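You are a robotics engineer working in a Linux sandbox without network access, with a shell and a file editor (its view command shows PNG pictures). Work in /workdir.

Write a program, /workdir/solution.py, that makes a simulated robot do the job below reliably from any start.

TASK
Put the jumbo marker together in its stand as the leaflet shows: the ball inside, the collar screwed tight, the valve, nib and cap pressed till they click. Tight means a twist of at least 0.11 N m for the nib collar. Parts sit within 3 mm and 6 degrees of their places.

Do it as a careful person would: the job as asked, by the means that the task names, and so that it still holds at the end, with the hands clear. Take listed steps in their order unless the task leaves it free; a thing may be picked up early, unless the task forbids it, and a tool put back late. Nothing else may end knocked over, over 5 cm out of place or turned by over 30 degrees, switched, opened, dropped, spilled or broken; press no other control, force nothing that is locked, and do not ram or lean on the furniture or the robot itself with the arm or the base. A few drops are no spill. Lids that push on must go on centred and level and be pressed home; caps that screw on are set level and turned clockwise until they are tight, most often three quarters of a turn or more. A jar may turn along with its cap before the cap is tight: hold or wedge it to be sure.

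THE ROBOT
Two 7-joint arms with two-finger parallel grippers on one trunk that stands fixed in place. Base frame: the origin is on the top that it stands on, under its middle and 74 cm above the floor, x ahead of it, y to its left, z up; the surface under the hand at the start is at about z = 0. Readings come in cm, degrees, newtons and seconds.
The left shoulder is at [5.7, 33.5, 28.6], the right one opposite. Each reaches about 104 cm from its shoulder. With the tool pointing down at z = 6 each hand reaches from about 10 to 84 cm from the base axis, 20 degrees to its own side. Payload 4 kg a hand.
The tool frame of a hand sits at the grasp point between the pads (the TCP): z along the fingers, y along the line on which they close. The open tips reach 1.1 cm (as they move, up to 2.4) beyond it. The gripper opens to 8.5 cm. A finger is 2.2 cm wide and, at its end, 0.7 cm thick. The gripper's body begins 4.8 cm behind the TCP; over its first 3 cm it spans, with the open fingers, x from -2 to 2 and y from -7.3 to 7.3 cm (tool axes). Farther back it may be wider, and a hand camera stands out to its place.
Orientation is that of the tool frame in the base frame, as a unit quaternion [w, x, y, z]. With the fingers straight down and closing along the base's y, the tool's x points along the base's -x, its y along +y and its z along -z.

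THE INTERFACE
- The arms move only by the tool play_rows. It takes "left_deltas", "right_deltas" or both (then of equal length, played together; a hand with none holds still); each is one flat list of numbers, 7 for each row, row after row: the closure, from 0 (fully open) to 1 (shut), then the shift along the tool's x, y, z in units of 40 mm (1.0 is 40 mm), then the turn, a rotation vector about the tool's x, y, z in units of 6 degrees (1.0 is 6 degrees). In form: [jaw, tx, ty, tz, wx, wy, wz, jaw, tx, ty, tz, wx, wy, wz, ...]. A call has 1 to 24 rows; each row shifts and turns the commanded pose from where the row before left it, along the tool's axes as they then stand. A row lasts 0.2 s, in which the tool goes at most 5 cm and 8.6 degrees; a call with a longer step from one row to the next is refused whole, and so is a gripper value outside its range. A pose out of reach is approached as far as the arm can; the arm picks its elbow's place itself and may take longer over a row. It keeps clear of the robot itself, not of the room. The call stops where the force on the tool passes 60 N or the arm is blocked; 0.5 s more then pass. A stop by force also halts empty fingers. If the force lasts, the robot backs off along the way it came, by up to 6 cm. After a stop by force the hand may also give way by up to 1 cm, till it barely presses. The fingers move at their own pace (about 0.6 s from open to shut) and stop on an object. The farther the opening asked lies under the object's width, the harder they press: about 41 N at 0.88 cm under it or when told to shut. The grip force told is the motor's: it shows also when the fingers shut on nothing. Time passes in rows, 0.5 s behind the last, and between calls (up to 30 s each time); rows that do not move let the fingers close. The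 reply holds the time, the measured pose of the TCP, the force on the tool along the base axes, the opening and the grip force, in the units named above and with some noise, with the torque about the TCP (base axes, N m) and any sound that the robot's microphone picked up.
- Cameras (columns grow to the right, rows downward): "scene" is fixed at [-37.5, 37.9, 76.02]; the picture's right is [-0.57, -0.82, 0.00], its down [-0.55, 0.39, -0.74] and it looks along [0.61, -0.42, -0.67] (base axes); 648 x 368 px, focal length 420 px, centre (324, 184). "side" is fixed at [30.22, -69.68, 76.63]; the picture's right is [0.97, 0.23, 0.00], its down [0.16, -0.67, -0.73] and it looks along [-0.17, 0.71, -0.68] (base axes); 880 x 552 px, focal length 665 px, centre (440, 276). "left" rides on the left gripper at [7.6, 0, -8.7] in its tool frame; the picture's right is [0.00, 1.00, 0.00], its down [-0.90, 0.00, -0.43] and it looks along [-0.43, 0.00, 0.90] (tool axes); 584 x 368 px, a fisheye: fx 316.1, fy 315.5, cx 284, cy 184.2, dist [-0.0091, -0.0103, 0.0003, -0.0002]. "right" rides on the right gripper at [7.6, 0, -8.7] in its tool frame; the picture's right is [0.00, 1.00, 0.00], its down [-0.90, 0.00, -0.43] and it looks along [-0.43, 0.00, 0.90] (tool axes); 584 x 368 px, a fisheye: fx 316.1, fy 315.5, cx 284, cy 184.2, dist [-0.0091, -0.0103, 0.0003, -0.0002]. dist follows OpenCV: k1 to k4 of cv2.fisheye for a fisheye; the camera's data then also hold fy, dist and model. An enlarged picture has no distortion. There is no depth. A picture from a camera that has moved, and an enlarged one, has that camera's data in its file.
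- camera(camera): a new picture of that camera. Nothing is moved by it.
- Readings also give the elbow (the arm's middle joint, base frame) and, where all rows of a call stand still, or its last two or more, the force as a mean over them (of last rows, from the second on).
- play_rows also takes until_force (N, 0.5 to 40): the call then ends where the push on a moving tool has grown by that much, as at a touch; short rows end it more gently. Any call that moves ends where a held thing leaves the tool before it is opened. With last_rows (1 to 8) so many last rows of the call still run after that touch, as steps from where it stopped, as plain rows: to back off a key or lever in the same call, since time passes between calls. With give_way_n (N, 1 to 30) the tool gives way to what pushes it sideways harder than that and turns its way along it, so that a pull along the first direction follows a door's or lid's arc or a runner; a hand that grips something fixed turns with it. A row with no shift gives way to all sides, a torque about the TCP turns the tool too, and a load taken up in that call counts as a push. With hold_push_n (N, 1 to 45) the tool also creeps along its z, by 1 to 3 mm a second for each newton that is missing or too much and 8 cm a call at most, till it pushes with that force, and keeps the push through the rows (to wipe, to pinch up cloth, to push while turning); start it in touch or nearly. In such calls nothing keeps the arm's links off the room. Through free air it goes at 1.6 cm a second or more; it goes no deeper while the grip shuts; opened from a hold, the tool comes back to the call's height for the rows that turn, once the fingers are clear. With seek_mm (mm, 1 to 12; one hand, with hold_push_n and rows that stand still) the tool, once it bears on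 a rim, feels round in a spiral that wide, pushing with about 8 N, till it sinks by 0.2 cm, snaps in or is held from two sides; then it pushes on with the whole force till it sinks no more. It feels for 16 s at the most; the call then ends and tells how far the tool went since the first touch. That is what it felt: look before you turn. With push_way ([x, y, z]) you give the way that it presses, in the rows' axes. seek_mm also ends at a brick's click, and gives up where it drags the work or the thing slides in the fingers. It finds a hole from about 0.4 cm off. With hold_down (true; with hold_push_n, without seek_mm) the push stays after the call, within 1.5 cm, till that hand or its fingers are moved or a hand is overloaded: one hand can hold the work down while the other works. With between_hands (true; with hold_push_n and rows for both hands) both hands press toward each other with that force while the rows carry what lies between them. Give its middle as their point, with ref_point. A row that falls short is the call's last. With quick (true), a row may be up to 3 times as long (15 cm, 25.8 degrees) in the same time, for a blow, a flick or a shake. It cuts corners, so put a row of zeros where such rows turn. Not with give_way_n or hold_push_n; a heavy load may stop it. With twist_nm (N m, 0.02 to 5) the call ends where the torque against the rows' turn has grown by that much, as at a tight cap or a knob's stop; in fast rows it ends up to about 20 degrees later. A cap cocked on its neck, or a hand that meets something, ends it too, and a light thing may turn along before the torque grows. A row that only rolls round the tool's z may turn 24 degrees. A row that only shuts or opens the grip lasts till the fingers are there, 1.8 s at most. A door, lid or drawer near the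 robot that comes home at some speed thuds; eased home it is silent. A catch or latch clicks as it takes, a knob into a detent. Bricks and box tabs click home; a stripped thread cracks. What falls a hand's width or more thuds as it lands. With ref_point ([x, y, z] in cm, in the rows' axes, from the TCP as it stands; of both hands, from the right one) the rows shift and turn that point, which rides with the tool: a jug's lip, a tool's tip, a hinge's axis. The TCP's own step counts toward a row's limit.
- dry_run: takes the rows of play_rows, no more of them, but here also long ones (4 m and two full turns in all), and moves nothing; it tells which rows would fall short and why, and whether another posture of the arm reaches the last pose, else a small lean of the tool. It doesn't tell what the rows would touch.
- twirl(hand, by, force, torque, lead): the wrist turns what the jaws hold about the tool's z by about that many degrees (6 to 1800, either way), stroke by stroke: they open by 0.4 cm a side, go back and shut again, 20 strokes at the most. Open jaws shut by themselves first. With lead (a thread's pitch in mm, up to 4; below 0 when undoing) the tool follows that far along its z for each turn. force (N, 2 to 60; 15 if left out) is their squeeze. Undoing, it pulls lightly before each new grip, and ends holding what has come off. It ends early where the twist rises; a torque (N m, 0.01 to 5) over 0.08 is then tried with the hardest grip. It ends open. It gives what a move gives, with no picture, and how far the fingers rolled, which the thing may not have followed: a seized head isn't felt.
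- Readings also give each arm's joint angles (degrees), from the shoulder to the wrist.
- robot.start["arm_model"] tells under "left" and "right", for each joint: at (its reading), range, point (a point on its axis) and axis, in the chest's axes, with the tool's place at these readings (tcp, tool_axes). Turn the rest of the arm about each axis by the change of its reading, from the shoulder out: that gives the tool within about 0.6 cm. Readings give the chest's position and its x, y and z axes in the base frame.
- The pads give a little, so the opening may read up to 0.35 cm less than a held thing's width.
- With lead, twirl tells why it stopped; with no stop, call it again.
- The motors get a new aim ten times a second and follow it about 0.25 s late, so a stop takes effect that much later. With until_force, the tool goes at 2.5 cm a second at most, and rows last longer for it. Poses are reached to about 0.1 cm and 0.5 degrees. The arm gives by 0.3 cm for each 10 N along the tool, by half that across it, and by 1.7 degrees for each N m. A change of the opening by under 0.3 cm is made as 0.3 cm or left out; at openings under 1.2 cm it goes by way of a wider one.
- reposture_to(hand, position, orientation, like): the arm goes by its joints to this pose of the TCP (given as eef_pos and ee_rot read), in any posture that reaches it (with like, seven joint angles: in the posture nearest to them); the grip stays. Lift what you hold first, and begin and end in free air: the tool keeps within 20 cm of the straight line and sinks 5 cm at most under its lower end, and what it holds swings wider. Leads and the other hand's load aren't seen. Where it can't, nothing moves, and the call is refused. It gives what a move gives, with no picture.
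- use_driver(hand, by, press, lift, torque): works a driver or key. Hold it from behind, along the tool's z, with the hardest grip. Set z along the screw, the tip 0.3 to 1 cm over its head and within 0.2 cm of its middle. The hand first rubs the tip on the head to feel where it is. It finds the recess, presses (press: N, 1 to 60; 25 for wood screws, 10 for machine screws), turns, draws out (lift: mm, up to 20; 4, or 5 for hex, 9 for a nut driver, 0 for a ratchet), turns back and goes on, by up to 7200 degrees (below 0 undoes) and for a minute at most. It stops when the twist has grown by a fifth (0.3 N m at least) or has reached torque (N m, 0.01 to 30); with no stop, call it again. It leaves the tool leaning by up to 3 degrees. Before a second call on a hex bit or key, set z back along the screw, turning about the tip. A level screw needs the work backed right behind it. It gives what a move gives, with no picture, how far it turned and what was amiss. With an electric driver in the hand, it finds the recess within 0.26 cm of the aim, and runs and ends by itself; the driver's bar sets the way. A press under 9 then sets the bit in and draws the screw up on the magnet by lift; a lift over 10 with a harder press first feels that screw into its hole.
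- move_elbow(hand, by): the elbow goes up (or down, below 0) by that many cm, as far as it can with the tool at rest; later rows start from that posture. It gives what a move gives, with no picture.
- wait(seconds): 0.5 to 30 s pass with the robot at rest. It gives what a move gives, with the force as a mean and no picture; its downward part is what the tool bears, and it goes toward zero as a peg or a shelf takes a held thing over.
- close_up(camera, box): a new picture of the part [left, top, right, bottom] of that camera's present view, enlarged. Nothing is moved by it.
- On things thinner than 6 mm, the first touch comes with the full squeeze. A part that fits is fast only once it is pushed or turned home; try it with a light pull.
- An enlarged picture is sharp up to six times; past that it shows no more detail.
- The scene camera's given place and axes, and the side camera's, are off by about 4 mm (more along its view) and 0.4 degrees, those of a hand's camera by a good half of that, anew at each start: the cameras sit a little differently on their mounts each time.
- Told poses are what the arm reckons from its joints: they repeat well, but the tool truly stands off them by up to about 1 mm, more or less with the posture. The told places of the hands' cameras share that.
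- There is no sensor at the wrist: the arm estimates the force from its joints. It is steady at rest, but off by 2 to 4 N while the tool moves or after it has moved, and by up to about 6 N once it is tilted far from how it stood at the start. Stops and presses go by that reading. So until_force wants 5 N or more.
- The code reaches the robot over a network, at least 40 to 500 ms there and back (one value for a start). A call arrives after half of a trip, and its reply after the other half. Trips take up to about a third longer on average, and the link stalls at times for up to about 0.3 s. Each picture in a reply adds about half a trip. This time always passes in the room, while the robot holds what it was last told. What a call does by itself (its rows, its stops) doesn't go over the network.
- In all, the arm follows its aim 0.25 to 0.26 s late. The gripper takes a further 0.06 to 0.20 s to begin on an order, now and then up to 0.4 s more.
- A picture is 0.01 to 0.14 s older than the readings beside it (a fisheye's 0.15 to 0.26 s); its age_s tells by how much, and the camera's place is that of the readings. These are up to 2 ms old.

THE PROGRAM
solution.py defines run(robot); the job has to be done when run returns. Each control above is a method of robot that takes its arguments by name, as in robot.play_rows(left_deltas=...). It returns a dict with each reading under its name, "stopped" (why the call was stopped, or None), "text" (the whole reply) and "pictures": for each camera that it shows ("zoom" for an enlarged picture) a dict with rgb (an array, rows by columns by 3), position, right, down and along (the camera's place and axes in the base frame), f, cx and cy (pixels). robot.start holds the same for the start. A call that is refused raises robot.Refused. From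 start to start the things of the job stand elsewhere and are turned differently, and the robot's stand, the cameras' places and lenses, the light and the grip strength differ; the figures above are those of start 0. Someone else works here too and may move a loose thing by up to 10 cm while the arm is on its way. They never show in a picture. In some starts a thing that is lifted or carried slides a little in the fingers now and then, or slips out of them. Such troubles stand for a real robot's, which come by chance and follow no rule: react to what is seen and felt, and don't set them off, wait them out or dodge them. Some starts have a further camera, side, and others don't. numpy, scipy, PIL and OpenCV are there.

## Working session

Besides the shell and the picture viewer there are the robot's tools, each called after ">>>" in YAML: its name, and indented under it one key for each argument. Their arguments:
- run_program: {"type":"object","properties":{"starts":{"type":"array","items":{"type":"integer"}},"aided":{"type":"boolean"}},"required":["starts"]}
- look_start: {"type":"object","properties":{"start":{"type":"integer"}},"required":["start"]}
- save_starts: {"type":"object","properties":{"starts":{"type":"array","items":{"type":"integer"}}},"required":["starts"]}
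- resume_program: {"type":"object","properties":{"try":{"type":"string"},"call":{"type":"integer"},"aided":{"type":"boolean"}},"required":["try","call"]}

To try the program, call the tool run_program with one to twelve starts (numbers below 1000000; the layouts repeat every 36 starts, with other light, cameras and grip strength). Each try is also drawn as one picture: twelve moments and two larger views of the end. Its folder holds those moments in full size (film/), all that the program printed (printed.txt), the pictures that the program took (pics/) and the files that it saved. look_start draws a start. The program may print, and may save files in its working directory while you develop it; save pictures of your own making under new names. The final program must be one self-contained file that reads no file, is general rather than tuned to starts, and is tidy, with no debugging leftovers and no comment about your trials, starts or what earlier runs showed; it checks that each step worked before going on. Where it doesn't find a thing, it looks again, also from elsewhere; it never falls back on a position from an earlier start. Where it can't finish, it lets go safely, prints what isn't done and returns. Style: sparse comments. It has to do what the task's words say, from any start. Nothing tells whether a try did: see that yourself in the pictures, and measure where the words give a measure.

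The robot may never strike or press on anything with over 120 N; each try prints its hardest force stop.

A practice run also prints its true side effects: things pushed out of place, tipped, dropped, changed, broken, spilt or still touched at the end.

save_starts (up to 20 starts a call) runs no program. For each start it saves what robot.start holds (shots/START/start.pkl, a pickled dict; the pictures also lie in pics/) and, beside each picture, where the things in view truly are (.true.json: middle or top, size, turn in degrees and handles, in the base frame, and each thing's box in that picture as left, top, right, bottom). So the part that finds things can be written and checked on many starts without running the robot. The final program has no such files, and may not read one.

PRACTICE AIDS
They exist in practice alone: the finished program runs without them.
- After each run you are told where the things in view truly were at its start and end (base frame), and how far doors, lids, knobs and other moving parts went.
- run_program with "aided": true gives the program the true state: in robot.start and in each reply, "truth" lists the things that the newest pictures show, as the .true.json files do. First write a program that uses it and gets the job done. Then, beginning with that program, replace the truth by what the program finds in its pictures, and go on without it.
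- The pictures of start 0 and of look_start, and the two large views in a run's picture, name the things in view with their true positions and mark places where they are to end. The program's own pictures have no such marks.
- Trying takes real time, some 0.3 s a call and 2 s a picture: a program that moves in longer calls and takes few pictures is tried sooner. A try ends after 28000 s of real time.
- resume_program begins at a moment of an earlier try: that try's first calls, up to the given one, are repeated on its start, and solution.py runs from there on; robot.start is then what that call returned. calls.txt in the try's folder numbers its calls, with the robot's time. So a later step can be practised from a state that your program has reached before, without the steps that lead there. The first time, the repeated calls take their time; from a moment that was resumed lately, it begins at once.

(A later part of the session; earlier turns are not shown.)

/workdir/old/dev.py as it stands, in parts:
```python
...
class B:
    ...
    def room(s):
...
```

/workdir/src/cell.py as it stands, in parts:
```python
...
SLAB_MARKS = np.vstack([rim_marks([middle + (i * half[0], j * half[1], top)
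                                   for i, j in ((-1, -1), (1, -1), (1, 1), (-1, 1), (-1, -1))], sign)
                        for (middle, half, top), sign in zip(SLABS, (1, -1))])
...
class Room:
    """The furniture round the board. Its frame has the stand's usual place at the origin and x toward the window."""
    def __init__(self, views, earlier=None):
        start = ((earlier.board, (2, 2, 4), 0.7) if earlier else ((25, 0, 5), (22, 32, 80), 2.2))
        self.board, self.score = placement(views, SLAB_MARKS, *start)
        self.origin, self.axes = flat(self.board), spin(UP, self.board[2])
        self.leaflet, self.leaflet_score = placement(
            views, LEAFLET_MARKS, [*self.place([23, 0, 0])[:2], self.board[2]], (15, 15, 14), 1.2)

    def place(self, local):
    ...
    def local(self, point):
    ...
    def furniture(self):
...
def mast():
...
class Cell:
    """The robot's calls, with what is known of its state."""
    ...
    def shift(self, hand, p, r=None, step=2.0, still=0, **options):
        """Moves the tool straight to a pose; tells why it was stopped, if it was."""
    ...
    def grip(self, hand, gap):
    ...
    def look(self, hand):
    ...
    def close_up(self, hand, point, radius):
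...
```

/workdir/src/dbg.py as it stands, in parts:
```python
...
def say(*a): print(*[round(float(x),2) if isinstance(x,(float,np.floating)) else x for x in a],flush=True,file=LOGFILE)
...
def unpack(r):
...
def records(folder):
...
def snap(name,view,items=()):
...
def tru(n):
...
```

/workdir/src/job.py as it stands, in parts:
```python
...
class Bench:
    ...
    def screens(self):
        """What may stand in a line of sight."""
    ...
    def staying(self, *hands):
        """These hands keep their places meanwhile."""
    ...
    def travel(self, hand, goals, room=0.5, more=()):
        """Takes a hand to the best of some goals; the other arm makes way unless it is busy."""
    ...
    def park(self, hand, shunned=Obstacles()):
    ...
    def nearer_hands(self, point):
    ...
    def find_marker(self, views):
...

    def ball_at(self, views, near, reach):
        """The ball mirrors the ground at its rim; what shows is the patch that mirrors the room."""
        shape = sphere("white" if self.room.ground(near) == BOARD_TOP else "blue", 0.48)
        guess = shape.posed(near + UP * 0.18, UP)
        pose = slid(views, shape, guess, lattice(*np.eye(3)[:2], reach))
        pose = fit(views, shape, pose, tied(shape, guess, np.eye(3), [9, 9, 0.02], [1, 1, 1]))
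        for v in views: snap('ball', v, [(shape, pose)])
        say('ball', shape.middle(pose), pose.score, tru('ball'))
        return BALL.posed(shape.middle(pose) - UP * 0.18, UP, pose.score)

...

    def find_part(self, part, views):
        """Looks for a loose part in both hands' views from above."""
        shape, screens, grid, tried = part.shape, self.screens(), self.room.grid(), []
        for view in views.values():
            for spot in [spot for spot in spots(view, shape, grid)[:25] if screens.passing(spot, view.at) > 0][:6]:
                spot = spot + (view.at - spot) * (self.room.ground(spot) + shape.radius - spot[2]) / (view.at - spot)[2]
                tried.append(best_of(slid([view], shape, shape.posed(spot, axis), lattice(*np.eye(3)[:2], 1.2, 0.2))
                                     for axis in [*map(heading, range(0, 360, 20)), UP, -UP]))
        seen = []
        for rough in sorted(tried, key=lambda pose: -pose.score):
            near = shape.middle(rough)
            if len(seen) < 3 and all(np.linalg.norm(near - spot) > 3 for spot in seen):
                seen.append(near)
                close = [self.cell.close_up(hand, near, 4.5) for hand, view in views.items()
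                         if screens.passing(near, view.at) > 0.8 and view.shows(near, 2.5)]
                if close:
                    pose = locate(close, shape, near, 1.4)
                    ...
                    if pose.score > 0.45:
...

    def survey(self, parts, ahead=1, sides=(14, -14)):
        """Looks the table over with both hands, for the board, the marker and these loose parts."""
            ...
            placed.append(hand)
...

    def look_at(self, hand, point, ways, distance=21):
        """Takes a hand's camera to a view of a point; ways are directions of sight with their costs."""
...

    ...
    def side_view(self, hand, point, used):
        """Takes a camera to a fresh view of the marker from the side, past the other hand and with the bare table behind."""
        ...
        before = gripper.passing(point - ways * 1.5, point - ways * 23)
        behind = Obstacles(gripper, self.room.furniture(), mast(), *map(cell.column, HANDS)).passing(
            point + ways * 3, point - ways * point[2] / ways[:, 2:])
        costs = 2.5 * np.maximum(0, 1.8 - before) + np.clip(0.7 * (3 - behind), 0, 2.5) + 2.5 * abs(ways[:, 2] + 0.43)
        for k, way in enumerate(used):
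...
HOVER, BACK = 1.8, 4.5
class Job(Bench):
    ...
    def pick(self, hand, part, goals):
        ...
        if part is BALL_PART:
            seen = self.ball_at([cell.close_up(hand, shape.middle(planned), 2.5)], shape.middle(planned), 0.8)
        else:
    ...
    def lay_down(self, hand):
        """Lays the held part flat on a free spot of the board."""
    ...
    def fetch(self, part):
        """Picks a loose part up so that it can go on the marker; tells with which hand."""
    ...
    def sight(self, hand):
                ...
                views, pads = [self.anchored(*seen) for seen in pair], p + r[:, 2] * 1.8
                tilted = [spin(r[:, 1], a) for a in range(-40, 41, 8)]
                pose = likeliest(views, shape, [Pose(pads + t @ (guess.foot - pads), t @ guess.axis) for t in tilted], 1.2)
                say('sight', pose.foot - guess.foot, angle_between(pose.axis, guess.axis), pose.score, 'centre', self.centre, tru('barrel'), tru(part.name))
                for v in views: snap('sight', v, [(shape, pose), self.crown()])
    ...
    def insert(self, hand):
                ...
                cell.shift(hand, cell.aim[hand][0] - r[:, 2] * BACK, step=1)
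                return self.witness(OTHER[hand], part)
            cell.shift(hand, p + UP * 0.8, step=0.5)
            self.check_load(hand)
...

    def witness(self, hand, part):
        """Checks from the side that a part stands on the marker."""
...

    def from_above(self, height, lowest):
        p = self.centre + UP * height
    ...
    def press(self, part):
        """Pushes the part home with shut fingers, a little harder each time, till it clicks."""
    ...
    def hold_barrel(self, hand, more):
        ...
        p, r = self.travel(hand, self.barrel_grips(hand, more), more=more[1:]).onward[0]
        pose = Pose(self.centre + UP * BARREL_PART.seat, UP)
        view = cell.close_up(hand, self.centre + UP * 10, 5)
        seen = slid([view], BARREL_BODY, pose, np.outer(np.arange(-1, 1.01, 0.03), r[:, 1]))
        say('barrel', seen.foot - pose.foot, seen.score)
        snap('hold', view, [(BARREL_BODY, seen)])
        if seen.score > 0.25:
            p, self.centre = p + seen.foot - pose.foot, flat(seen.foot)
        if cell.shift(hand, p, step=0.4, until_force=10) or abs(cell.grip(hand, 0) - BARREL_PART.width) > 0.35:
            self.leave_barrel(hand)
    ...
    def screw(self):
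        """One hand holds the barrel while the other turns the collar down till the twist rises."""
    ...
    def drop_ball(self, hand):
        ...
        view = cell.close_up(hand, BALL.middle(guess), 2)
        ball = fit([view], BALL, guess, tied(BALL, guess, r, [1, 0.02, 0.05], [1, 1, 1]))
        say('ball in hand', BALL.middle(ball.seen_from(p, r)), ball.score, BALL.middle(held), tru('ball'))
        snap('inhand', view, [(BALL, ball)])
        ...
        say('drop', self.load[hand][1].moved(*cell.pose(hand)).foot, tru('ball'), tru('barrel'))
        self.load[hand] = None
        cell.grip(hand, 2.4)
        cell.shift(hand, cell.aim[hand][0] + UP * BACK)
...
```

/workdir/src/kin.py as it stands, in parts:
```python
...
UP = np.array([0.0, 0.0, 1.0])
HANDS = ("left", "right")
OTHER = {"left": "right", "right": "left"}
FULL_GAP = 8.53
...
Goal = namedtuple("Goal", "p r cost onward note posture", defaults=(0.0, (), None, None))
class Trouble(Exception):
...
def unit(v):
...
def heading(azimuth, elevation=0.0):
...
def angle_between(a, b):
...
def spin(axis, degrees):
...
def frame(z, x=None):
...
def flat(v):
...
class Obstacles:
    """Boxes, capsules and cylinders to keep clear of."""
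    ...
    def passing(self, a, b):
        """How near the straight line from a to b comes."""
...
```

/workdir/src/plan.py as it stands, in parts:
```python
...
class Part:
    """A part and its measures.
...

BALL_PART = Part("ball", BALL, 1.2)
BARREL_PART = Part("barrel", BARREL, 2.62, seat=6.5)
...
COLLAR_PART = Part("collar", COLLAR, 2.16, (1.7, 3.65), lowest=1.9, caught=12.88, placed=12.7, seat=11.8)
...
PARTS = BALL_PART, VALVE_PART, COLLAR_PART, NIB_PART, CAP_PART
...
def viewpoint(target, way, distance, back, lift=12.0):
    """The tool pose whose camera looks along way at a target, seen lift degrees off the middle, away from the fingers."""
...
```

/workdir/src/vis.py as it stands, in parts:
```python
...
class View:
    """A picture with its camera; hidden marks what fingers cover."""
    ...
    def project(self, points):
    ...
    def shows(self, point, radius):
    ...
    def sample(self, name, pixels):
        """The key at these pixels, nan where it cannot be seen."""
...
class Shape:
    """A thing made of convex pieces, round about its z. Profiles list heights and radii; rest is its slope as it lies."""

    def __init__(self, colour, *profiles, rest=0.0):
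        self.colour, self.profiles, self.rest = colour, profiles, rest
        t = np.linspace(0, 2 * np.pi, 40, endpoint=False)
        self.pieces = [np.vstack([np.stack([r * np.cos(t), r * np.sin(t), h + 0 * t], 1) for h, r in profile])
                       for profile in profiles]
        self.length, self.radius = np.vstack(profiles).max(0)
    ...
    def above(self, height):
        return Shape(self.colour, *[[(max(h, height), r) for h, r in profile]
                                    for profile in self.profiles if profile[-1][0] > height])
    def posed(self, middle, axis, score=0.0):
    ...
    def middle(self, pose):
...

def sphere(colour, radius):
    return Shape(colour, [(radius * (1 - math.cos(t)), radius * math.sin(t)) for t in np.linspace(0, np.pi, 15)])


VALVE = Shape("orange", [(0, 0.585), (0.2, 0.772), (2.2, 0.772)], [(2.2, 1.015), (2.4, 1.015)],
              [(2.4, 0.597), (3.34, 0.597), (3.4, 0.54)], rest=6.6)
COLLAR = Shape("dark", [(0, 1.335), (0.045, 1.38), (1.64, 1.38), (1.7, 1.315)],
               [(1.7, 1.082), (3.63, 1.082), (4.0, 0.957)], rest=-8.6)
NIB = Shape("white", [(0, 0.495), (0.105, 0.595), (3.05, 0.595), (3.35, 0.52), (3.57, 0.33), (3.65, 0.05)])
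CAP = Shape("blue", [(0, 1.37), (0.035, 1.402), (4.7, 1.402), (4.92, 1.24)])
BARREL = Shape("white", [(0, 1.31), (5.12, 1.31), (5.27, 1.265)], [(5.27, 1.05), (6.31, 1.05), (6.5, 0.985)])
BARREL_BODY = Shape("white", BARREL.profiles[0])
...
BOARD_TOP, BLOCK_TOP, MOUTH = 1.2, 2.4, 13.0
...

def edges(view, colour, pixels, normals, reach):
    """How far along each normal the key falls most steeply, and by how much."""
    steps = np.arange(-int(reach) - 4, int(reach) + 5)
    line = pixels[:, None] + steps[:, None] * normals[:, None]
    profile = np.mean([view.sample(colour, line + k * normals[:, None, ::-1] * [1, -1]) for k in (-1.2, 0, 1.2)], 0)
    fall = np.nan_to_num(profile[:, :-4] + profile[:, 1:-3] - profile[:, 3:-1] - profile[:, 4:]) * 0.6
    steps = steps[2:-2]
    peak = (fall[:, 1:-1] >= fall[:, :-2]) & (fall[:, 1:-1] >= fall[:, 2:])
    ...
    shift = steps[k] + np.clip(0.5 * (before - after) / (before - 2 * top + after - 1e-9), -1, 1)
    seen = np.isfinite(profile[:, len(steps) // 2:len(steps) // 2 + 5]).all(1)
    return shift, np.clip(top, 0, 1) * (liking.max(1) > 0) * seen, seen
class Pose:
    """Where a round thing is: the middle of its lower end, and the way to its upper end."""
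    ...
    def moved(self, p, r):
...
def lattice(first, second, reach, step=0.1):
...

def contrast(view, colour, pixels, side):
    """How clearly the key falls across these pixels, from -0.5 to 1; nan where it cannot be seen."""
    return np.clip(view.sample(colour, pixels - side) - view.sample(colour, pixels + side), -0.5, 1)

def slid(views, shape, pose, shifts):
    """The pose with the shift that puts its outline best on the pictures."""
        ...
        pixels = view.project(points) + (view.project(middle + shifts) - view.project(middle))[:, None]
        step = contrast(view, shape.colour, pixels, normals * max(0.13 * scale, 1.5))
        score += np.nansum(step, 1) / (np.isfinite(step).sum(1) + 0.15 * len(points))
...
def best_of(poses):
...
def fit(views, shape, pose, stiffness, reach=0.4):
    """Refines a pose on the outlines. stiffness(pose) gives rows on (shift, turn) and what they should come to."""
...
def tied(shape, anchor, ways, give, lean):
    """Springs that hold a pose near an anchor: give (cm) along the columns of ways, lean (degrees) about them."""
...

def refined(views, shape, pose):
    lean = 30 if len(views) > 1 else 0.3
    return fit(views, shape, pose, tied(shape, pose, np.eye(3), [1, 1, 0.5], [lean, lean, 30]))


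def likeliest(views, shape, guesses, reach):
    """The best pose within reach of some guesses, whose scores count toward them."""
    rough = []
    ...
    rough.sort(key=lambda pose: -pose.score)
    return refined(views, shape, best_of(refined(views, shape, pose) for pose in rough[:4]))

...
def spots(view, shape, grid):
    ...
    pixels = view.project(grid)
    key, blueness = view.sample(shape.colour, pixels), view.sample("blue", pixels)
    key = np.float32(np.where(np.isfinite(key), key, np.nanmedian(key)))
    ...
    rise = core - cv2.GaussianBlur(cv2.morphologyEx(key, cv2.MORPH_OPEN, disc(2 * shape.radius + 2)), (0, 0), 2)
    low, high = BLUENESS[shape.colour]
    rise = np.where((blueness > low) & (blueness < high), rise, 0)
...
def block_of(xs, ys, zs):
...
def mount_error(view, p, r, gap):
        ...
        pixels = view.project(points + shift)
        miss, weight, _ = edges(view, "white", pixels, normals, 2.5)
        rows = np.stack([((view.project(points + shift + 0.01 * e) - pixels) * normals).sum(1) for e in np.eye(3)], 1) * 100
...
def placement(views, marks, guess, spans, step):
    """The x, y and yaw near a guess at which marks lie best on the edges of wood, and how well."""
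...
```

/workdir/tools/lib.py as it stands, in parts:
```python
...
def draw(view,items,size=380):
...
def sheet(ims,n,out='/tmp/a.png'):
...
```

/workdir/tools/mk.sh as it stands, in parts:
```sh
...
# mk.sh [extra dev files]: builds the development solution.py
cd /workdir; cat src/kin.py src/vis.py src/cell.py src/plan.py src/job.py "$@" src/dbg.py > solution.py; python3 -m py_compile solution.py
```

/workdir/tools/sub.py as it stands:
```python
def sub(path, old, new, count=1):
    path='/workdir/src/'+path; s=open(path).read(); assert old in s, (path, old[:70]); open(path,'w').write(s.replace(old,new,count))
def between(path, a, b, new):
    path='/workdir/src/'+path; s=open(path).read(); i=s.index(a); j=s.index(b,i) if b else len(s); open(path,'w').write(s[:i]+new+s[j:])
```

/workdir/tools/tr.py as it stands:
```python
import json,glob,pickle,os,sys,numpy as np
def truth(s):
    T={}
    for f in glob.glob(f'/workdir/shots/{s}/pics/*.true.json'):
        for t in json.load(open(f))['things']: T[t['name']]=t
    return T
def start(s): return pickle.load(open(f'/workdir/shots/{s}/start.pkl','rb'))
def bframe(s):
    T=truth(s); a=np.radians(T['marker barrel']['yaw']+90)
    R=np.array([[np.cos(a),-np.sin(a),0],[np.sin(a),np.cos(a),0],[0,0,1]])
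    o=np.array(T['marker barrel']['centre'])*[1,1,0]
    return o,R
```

View /tmp/a.png

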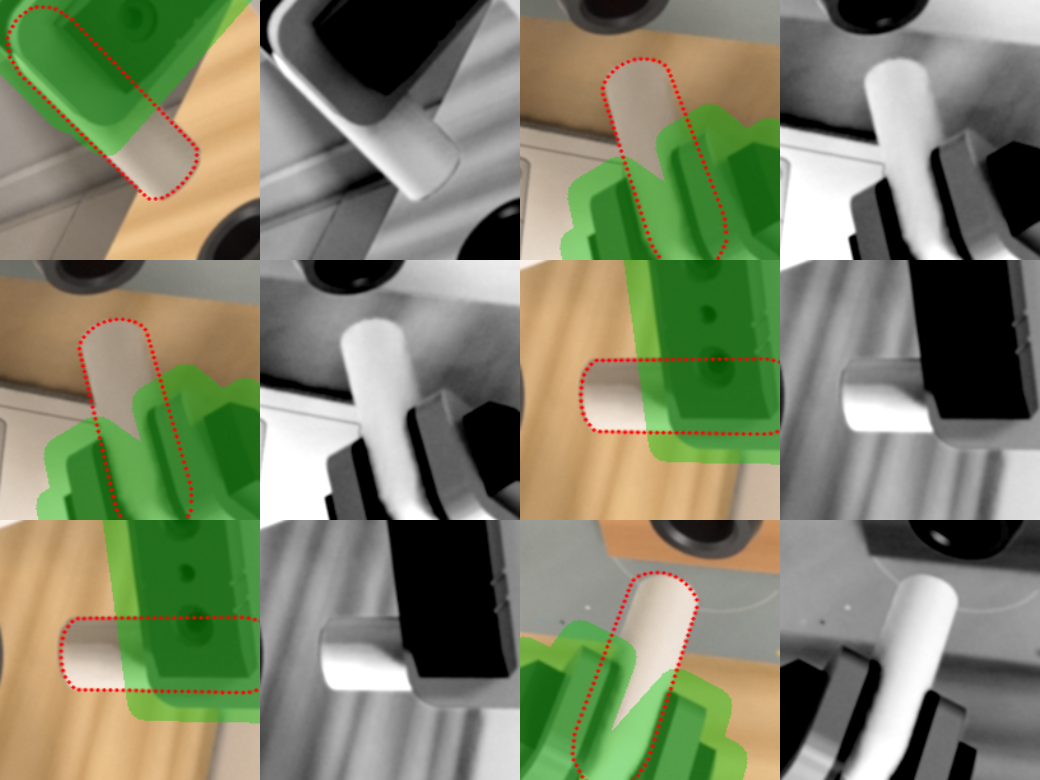

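```bash
cd /workdir; python3 - <<'E'
exec(open('/workdir/tools/sub.py').read())
sub('vis.py','''    """A thing made of convex pieces, round about its z. Profiles list heights and radii; rest is its slope as it lies."""

    def __init__(self, colour, *profiles, rest=0.0):
        self.colour, self.profiles, self.rest = colour, profiles, rest''','''    """A thing made of convex pieces, round about its z.

    Keys are those that may fall at its outline, profiles list heights and radii, rest is its slope as it lies.
    """

    def __init__(self, keys, *profiles, rest=0.0):
        self.keys, self.profiles, self.rest = keys, profiles, rest''')
s=open('src/vis.py').read()
s=s.replace('Shape(self.colour,','Shape(self.keys,').replace('def sphere(colour, radius):\n    return Shape(colour,','def sphere(keys, radius):\n    return Shape(keys,')
s=s.replace('Shape("orange",','Shape(("orange",),').replace('Shape("dark",','Shape(("dark",),').replace('Shape("white",','Shape(PALE,').replace('Shape("blue",','Shape(("blue",),')
s=s.replace('VALVE = Shape','PALE = "white", "blue"\nVALVE = Shape')
s=s.replace('BARREL_BODY = Shape(PALE, BARREL.profiles[0])\nBALL = sphere("dark", 0.6)\n','''# The ball is a mirror: dark between the pads or in the barrel; in the open, a pale patch shows within its rim.
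BALL, DARK_BALL, GLINT = sphere(("dark", "white", "blue", "wood"), 0.6), sphere(("dark",), 0.6), sphere(PALE, 0.48)
''')
s=s.replace('''def edges(view, colour, pixels, normals, reach):
    """How far along each normal the key falls most steeply, and by how much."""''','''def edges(view, keys, pixels, normals, reach):
    """How far along each normal a key falls most steeply, and by how much."""''')
s=s.replace('''    profile = np.mean([view.sample(colour, line + k * normals[:, None, ::-1] * [1, -1]) for k in (-1.2, 0, 1.2)], 0)
    fall = np.nan_to_num(profile[:, :-4] + profile[:, 1:-3] - profile[:, 3:-1] - profile[:, 4:]) * 0.6
''','''    profile = np.mean([[view.sample(key, line + k * normals[:, None, ::-1] * [1, -1]) for key in keys] for k in (-1.2, 0, 1.2)], 0)
    fall = np.nan_to_num(profile[..., :-4] + profile[..., 1:-3] - profile[..., 3:-1] - profile[..., 4:]).max(0) * 0.6
''').replace('np.isfinite(profile[:, len(steps)','np.isfinite(profile[0, :, len(steps)')
s=s.replace('''def contrast(view, colour, pixels, side):
    """How clearly the key falls across these pixels, from -0.5 to 1; nan where it cannot be seen."""
    return np.clip(view.sample(colour, pixels - side) - view.sample(colour, pixels + side), -0.5, 1)''','''def contrast(view, keys, pixels, side):
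    """How clearly a key falls across these pixels, from -0.5 to 1; nan where they cannot be seen."""
    return np.clip(np.max([view.sample(key, pixels - side) - view.sample(key, pixels + side) for key in keys], 0), -0.5, 1)''')
s=s.replace('view.sample(shape.colour, pixels)','view.sample(shape.keys[0], pixels)').replace('BLUENESS[shape.colour]','BLUENESS[shape.keys[0]]').replace('shape.colour','shape.keys')
s=s.replace('edges(view, "white", pixels','edges(view, ("white",), pixels')
s=s.replace('''def refined(views, shape, pose):
    lean = 30 if len(views) > 1 else 0.3
    return fit(views, shape, pose, tied(shape, pose, np.eye(3), [1, 1, 0.5], [lean, lean, 30]))


def likeliest(views, shape, guesses, reach):
    """The best pose within reach of some guesses, whose scores count toward them."""''','''def refined(views, shape, pose, hinge=None):
    """A fit that turns freely only about a hinge, if there is one; a single view allows only turns on the table."""
    hinge = UP if len(views) == 1 else hinge
    lean = 30 if hinge is None else 0.5
    return fit(views, shape, pose, tied(shape, pose, frame(UP if hinge is None else hinge), [1, 1, 0.5], [lean, lean, 30]))


def likeliest(views, shape, guesses, reach, hinge=None):
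    """The best pose within reach of some guesses, whose scores count toward them."""''')
s=s.replace("return refined(views, shape, best_of(refined(views, shape, pose) for pose in rough[:4]))","return refined(views, shape, best_of(refined(views, shape, pose, hinge) for pose in rough[:4]), hinge)")
open('src/vis.py','w').write(s)

sub('cell.py','''        start = ((earlier.board, (2, 2, 4), 0.7) if earlier else ((25, 0, 5), (22, 32, 80), 2.2))
        self.board, self.score = placement(views, SLAB_MARKS, *start)
''','''        self.board, self.score = placement(views, SLAB_MARKS, earlier.board, (2, 2, 4), 0.7) if earlier else (None, 0)
        if self.score < 0.45:
            self.board, self.score = placement(views, SLAB_MARKS, (25, 0, 5), (22, 32, 80), 2.2)
''')

between('job.py','    def ball_at(self','    def find_part','''    def ball_near(self, views, near, reach):
        pose = slid(views, GLINT, GLINT.posed(near + UP * 0.18, UP), lattice(*np.eye(3)[:2], reach))
        pose = slid(views, GLINT, pose, lattice(*np.eye(3)[:2], 0.12, 0.03))
        for v in views: snap('ball', v, [(GLINT, pose)])
        say('ball', GLINT.middle(pose), pose.score, tru('ball'))
        return BALL.posed(GLINT.middle(pose) - UP * 0.18, UP, pose.score)

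    def close_ups(self, views, point, radius):
        return [self.cell.close_up(hand, point, radius) for hand, view in views.items()
                if self.screens().passing(point, view.at) > 0.8 and view.shows(point, radius / 2)]

    def find_ball(self, views):
        near = self.room.place([7.2, 15, 2.9])
        close = self.close_ups(views, near, 3)
        if close:
            pose = self.ball_near(close, near, 0.8)
            if pose.score > 0.5:
                return pose

''')
sub('job.py','''                close = [self.cell.close_up(hand, near, 4.5) for hand, view in views.items()
                         if screens.passing(near, view.at) > 0.8 and view.shows(near, 2.5)]
''','''                close = self.close_ups(views, near, 4.5)
''')
between('job.py','    def survey(self','    def look_at','''    def overview(self, ahead, sides):
        """Both hands' pictures from high over the table."""
        cell, placed = self.cell, []
        for hand in sorted(HANDS, key=lambda hand: -abs(self.room.local(cell.pose(hand)[0])[1])):
            if not self.load[hand]:
                cell.grip(hand, FULL_GAP)
            goals = [Goal(*viewpoint(self.room.place([ahead, sides[HANDS.index(hand)], 0]) + off, -UP, 42,
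                                     heading(self.room.board[2] + a + b)), 0.03 * abs(b) + 0.4 * np.linalg.norm(off))
                     for a in (0, 180) for b in (0, -15, 15, -30, 30, -50, 50, 90) for off in block_of((0, -6, 6), (0, -6, 6), [0])]
            with self.staying(*placed), suppress(NoWay):
                self.travel(hand, goals)
                placed.append(hand)
        views = {hand: cell.look(hand) for hand in HANDS}
        for v in views.values(): snap('survey', v)
        return views

    def find_parts(self, parts, views):
        for part in parts:
            self.loose.pop(part, None)
            pose = self.find_ball(views) if part is BALL_PART else self.find_part(part, views)
            if pose:
                self.loose[part] = pose

    def survey(self, parts):
        """Looks the table over for the board, the marker and these loose parts."""
        views = self.overview(1, (14, -14))
        self.room = Room(list(views.values()), self.room)
        say('room', self.room.board, self.room.score, self.room.leaflet, self.room.leaflet_score)
        self.find_marker(list(views.values()))
        self.find_parts(parts, views)

''')
sub('job.py','''        behind = Obstacles(gripper, self.room.furniture(), mast(), *map(cell.column, HANDS)).passing(
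            point + ways * 3, point - ways * point[2] / ways[:, 2:])
''','''        ground = point - ways * point[2] / ways[:, 2:]
        behind = Obstacles(gripper, self.room.furniture(), mast(), *map(cell.column, HANDS)).passing(point + ways * 3, ground)
        behind[self.room.local(ground)[:, 0] < -27] = 0
''')
sub('job.py','''            seen = self.ball_at([cell''','''            seen = self.ball_near([cell''')
sub('job.py','''                tilted = [spin(r[:, 1], a) for a in range(-40, 41, 8)]
                pose = likeliest(views, shape, [Pose(pads + t @ (guess.foot - pads), t @ guess.axis) for t in tilted], 1.2)
''','''                slipped = [Pose(guess.foot - pads, guess.axis, -0.003 * abs(a)).moved(pads, spin(r[:, 1], a)) for a in range(-48, 49, 8)]
                pose = likeliest(views, shape, slipped, 1.2, r[:, 1])
''')
sub('job.py','''                return self.witness(OTHER[hand], part)
''','''                return
''')
between('job.py','    def witness(self','    def from_above','''    def on_marker(self, part, hand=None):
        """Is the part on the marker, or the ball in it? A hand that is named already has it in view."""
        cell, shape, used = self.cell, part.showing, []
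        pose = Pose(self.centre + UP * part.placed, UP)
        point, ready, hand = shape.middle(pose), hand, hand or self.nearer_hands(self.centre)[0]
        if part is BALL_PART:
            self.look_at(hand, self.centre + UP * MOUTH, [(-UP, 0)], 19)
            view = cell.close_up(hand, point, 2.5)
            seen = slid([view], DARK_BALL, pose, lattice(*np.eye(3)[:2], 0.7))
            say('inside', seen.foot - pose.foot, seen.score, tru('ball'))
            snap('inside', view, [(DARK_BALL, seen)])
            return seen.score > 0.6
        for attempt in range(3):
            if attempt or not ready:
                self.side_view(hand, point, used)
            view = cell.close_up(hand, point, 5)
            used.append(point - view.at)
            seen = slid([view], shape, pose, block_of(*[np.arange(-0.4, 0.5, 0.2)] * 2, np.arange(-1, 1.3, 0.1)))
            seen = fit([view], shape, seen, tied(shape, seen, frame(used[-1]), [1, 1, 0.02], [1, 1, 10]))
            say('witness', seen.foot - pose.foot, angle_between(seen.axis, UP), seen.score)
            snap('witness', view, [(shape, seen)])
            if seen.score > 0.4 and angle_between(seen.axis, UP) < 12:
                return True
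        return False

''')
sub('job.py','''        pose = Pose(self.centre + UP * BARREL_PART.seat, UP)
        view = cell.close_up(hand, self.centre + UP * 10, 5)
        seen = slid([view], BARREL_BODY, pose, np.outer(np.arange(-1, 1.01, 0.03), r[:, 1]))
        say('barrel', seen.foot - pose.foot, seen.score)
        snap('hold', view, [(BARREL_BODY, seen)])
        if seen.score > 0.25:
            p, self.centre = p + seen.foot - pose.foot, flat(seen.foot)
''','''        pose = Pose(self.centre + UP * (self.top - COLLAR.length), UP)
        view = cell.close_up(hand, pose.foot, 4.5)
        seen = slid([view], COLLAR, pose, lattice(r[:, 1], UP, 0.9, 0.06))
        seen = fit([view], COLLAR, seen, tied(COLLAR, seen, frame(pose.foot - view.at), [1, 1, 0.02], [0.2] * 3))
        say('barrel', seen.foot - pose.foot, seen.score)
        snap('hold', view, [(COLLAR, seen)])
        if seen.score > 0.3:
            aside = r[:, 1] * (r[:, 1] @ (seen.foot - pose.foot))
            p, self.centre = p + aside, self.centre + aside
''')
between('job.py','        ball = fit([view], BALL, guess','        say(\'ball in hand','''        ball = slid([view], BALL, guess, np.outer(np.arange(-0.8, 0.81, 0.03), r[:, 0]))
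''')
between('job.py','        self.load[hand] = None\n        cell.grip(hand, 2.4)',None,'''        self.load[hand], self.resting = None, BALL_PART
        cell.grip(hand, 2.4)
        cell.shift(hand, cell.aim[hand][0] + UP * BACK)

    def holder(self):
        return next((hand for hand in HANDS if self.load[hand]), None)

    def take_stock(self, part):
        """Finds out anew where things are: the part may be in a hand, on the table or on the marker."""
        expected, self.resting = self.resting is part, None
        self.survey(PARTS[PARTS.index(part) + bool(self.holder()):])
        if self.holder():
            return
        if (expected or part not in self.loose) and self.on_marker(part):
            self.loose.pop(part, None)
            self.resting, self.top = part, max(self.top, part.placed + part.shape.length)
            return
        for ahead, sides in ((-12, (26, -4)), (-12, (4, -26)), (12, (28, -28)), (-4, (40, -40))):
            if part not in self.loose:
                self.find_parts([part], self.overview(ahead, sides))

    def add(self, part):
        if self.resting is not part:
            hand = self.holder() or self.fetch(part)
            self.drop_ball(hand) if part is BALL_PART else self.insert(hand)
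            if not self.on_marker(part, hand if part is BALL_PART else OTHER[hand]):
                raise Trouble(f"the {part.name} is not in its place")
        if part is not BALL_PART:
            self.screw() if part is COLLAR_PART else self.press(part)
            self.top = part.seat + part.shape.length
        self.built.append(part)

    def assemble(self):
        for part in PARTS:
            self.cell.heard, self.mishaps = "", 0
            while part not in self.built:
                try:
                    if self.mishaps or part not in self.loose:
                        self.take_stock(part)
                    self.add(part)
                except Trouble as trouble:
                    print(f"Mishap: {trouble}.")
                    say('TROUBLE', trouble)
                    self.mishaps += 1
                    if self.mishaps == 6:
                        return

    def withdraw(self):
        if self.holder():
            with suppress(Trouble):
                self.lay_down(self.holder())
        for hand in HANDS:
            with suppress(Trouble):
                self.park(hand)


def run(robot):
    job = Job(robot)
    job.assemble()
    job.withdraw()
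    missing = [part.name for part in PARTS if part not in job.built]
    print("Not done: " + ", ".join(missing) if missing else "The marker is put together.")
''')
sub('plan.py','BALL_PART = Part("ball", BALL, 1.2)','BALL_PART = Part("ball", BALL, 1.2, placed=2.2)')
E
tools/mk.sh; cat > /tmp/t3.py <<'E'
exec(open('/workdir/tools/lib.py').read())
def mk(d):
    v=View.__new__(View); v.__dict__=d; v.keys={}; return v
calls=[([mk(d) for d in vs],[Pose(*g) for g in gs]) for vs,gs in pickle.load(open('/tmp/nib.pkl','rb'))]
for views,gs in calls:
    g=gs[5]; hinge=unit(np.cross(gs[0].axis,gs[-1].axis))
    for k,q in enumerate(gs): q.score=-0.024*abs(k-5)
    p=likeliest(views,NIB,gs,1.2,hinge); print(p.foot-g.foot,angle_between(p.axis,g.axis),p.score)
E
python3 /tmp/t3.py; python3 tools/replay.py 025_start146 32 2>&1 | grep -v '^  #' | cut -c1-160; python3 tools/replay.py 025_start147 40 2>&1 | grep -v '^  #' | cut -c1-160 | grep -E 'ball|nib|inside|marker|glance|tape'
```

```text
[-0.01  0.01 -0.09] 0.41412866704964046 0.5316496163682864
[-0.03 -0.05 -0.08] 0.3727495773740617 0.5461956521739131
[ 0.03 -0.14 -0.12] 0.6258054916406369 0.605868544600939
[ 0.11  0.04 -0.28] 0.23265657475123597 0.5104166666666666
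[ 0.06 -0.06 -0.06] 0.6180213553617402 0.6081556503198294
travel right [ 23.44 -14.98  31.77] [-0.23  0.03 -0.97] [ 39.  -1.   5. 107.  -9.  84. 139.] 1.13 1 True
travel left [27.44 12.74 31.77] [-0.23  0.03 -0.97] [ 36.   7.  -0.  98.  -6.  86. 153.] 0.7 1 True
room [18.72 -0.04 -7.92] 0.7 [ 40.9    0.2  -16.92] 0.55
marker [18.64  0.04  6.5 ] 0.61 [18.73 -0.03  6.44] 0.73 ('barrel', [18.8, -0.2, 7.4], 'tilt', 0)
ball [28.05 13.82  3.08] 0.68 ('ball', [28.0, 13.7, 2.9], 'tilt', 0)
survey valve 1 0.82 [19.37 -7.68  2.15] [ 0.91 -0.4   0.12] 0.95 ('valve', [19.3, -7.7, 2.1], 'tilt', 83)
survey collar 2 0.84 [ 13.45 -17.3    2.13] [-0.94 -0.3  -0.16] 0.81 ('collar', [13.6, -17.3, 2.5], 'tilt', 99)
survey nib 2 0.86 [24.77 -3.44  1.8 ] [ 0.04 -1.    0.  ] 0.95 ('nib', [24.8, -3.6, 1.8], 'tilt', 90)
survey cap 2 0.84 [ 20.78 -12.61   2.23] [ 0.89 -0.46 -0.01] 0.96 ('cap', [20.8, -12.7, 2.6], 'tilt', 90)
options ball [('left', [1.7, 1.7]), ('right', [1.4, 1.5])]
travel left [26.66 40.55 36.  ] [-0. -0. -1.] [-20. -13.   0. 108.   0.  85. 110.] -7.35 1 True
travel right [28.05 13.82  9.46] [-0. -0. -1.] [65. 41. -0. 89.  0. 50. 10.] 2.89 1 True
grip ball right [28.05 13.82  4.96] axis in tool [ 0.  0. -1.] z [-0. -0. -1.] way [0. 0. 1.] 2.6 0.0
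ball [28.02 13.65  3.08] 0.87 ('ball', [28.0, 13.7, 2.9], 'tilt', 0)
travel right [18.73 -0.03 19.39] [-0. -0. -1.] [ 69.  14.  -0. 113.   0.  53.  21.] 0.75 1 True
glance [ 0.11 -0.1   0.  ] 0.01 0.74
ball in hand [0.66 0.   2.04] 0.66 [-0.07 -0.13  2.04] ('ball', [18.7, -0.1, 17.4], 'tilt', 1)
tape ended at play_rows
marker [15.28  1.23  6.5 ] 0.71 [15.37  1.12  6.52] 0.81 ('barrel', [15.4, 1.1, 7.4], 'tilt', 0)
ball [21.29 16.78  3.08] 0.86 ('ball', [21.2, 16.7, 2.9], 'tilt', 0)
survey nib 2 0.87 [22.57 -5.25  1.82] [ 0.56  0.83 -0.02] 0.95 ('nib', [22.5, -5.2, 1.8], 'tilt', 90)
options ball [('left', []), ('right', [1.5, 1.6])]
grip ball right [21.29 16.78  4.96] axis in tool [ 0.  0. -1.] z [-0. -0. -1.] way [0. 0. 1.] 2.6 0.0
ball [21.16 16.71  3.08] 0.87 ('ball', [21.2, 16.7, 2.9], 'tilt', 0)
glance [0.04 0.02 0.  ] 0.01 0.83
ball in hand [0.18 0.   2.07] 0.74 [ 0.02 -0.12  2.07] ('ball', [15.4, 1.1, 17.4], 'tilt', 3)
drop [15.41  1.3  13.01] ('ball', [15.4, 1.2, 2.9], 'tilt', 2) ('barrel', [15.4, 1.1, 7.4], 'tilt', 0)
tape differs at 38: play_rows for reposture_to
```

```bash
cd /workdir; cat > /tmp/t4.py <<'E'
exec(open('/workdir/tools/lib.py').read())
say=lambda *a:None
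ims=[]
for run_,n in (('025_start146',31),('025_start147',30),('025_start148',29)):
    tape=records('/workdir/runs/'+run_)
    n=int(glob.glob('/workdir/runs/%s/*inhand*'%run_)[0].split('_')[-2])
    class R: start=unpack(tape[0][2]); Refused=Exception
    c=Cell(R); c.reading=[t[2] for t in tape[:n] if not isinstance(t[2],str) and 'left_eef_pos' in t[2]][-1]
    h=tape[n][1]['camera']; v=View(unpack(tape[n][2])['pictures']['zoom'],c.offset[h]); p,r=c.pose(h)
    xs=np.arange(-1.2,1.21,0.05)
    pts=p+block_of(xs,[-0.42,-0.36,0.36,0.42],[2.05])@r.T
    k=v.sample('dark',v.project(pts).reshape(len(xs),4,2)).mean(1); k-=k.max()
    print(np.round(k[::2],1)); w=np.clip(k+1.5,0,1); print('centroid',(w*xs).sum()/w.sum(), xs[w>0.5].min(), xs[w>0.5].max())
    ims.append(draw(v,[(BALL,BALL.posed(p+r@[0,0,2.05],UP))],500))
sheet(ims,3)
E
python3 /tmp/t4.py
```

```text
[-4.7 -4.7 -4.6 -4.6 -4.6 -4.6 -1.8 -0.  -0.1  0.  -0.1 -0.1 -0.1 -0.1 -0.2 -0.1 -0.3 -3.6 -4.7 -5.3 -5.2 -5.2 -5.3 -5.2 -5.7]
centroid -0.06400215534527279 -0.5499999999999994 0.40000000000000147
[-4.8 -4.7 -4.8 -4.8 -4.8 -4.8 -3.6 -1.2  0.  -0.1 -0.1 -0.2 -0.2 -0.2 -0.2 -0.3 -0.3 -1.3 -3.  -1.6 -2.3 -2.5 -2.2 -2.1 -2.2]
centroid -0.0051897255681422364 -0.4499999999999993 0.4500000000000015
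[-5.1 -5.1 -5.1 -5.1 -5.1 -5.1 -5.1 -0.6 -0.1 -0.   0.  -0.1 -0.2 -0.2 -0.2 -0.2 -0.2 -0.8 -4.7 -5.  -5.3 -5.4 -5.4 -5.2 -4.9]
centroid -0.004009900063836804 -0.49999999999999933 0.5000000000000016
```

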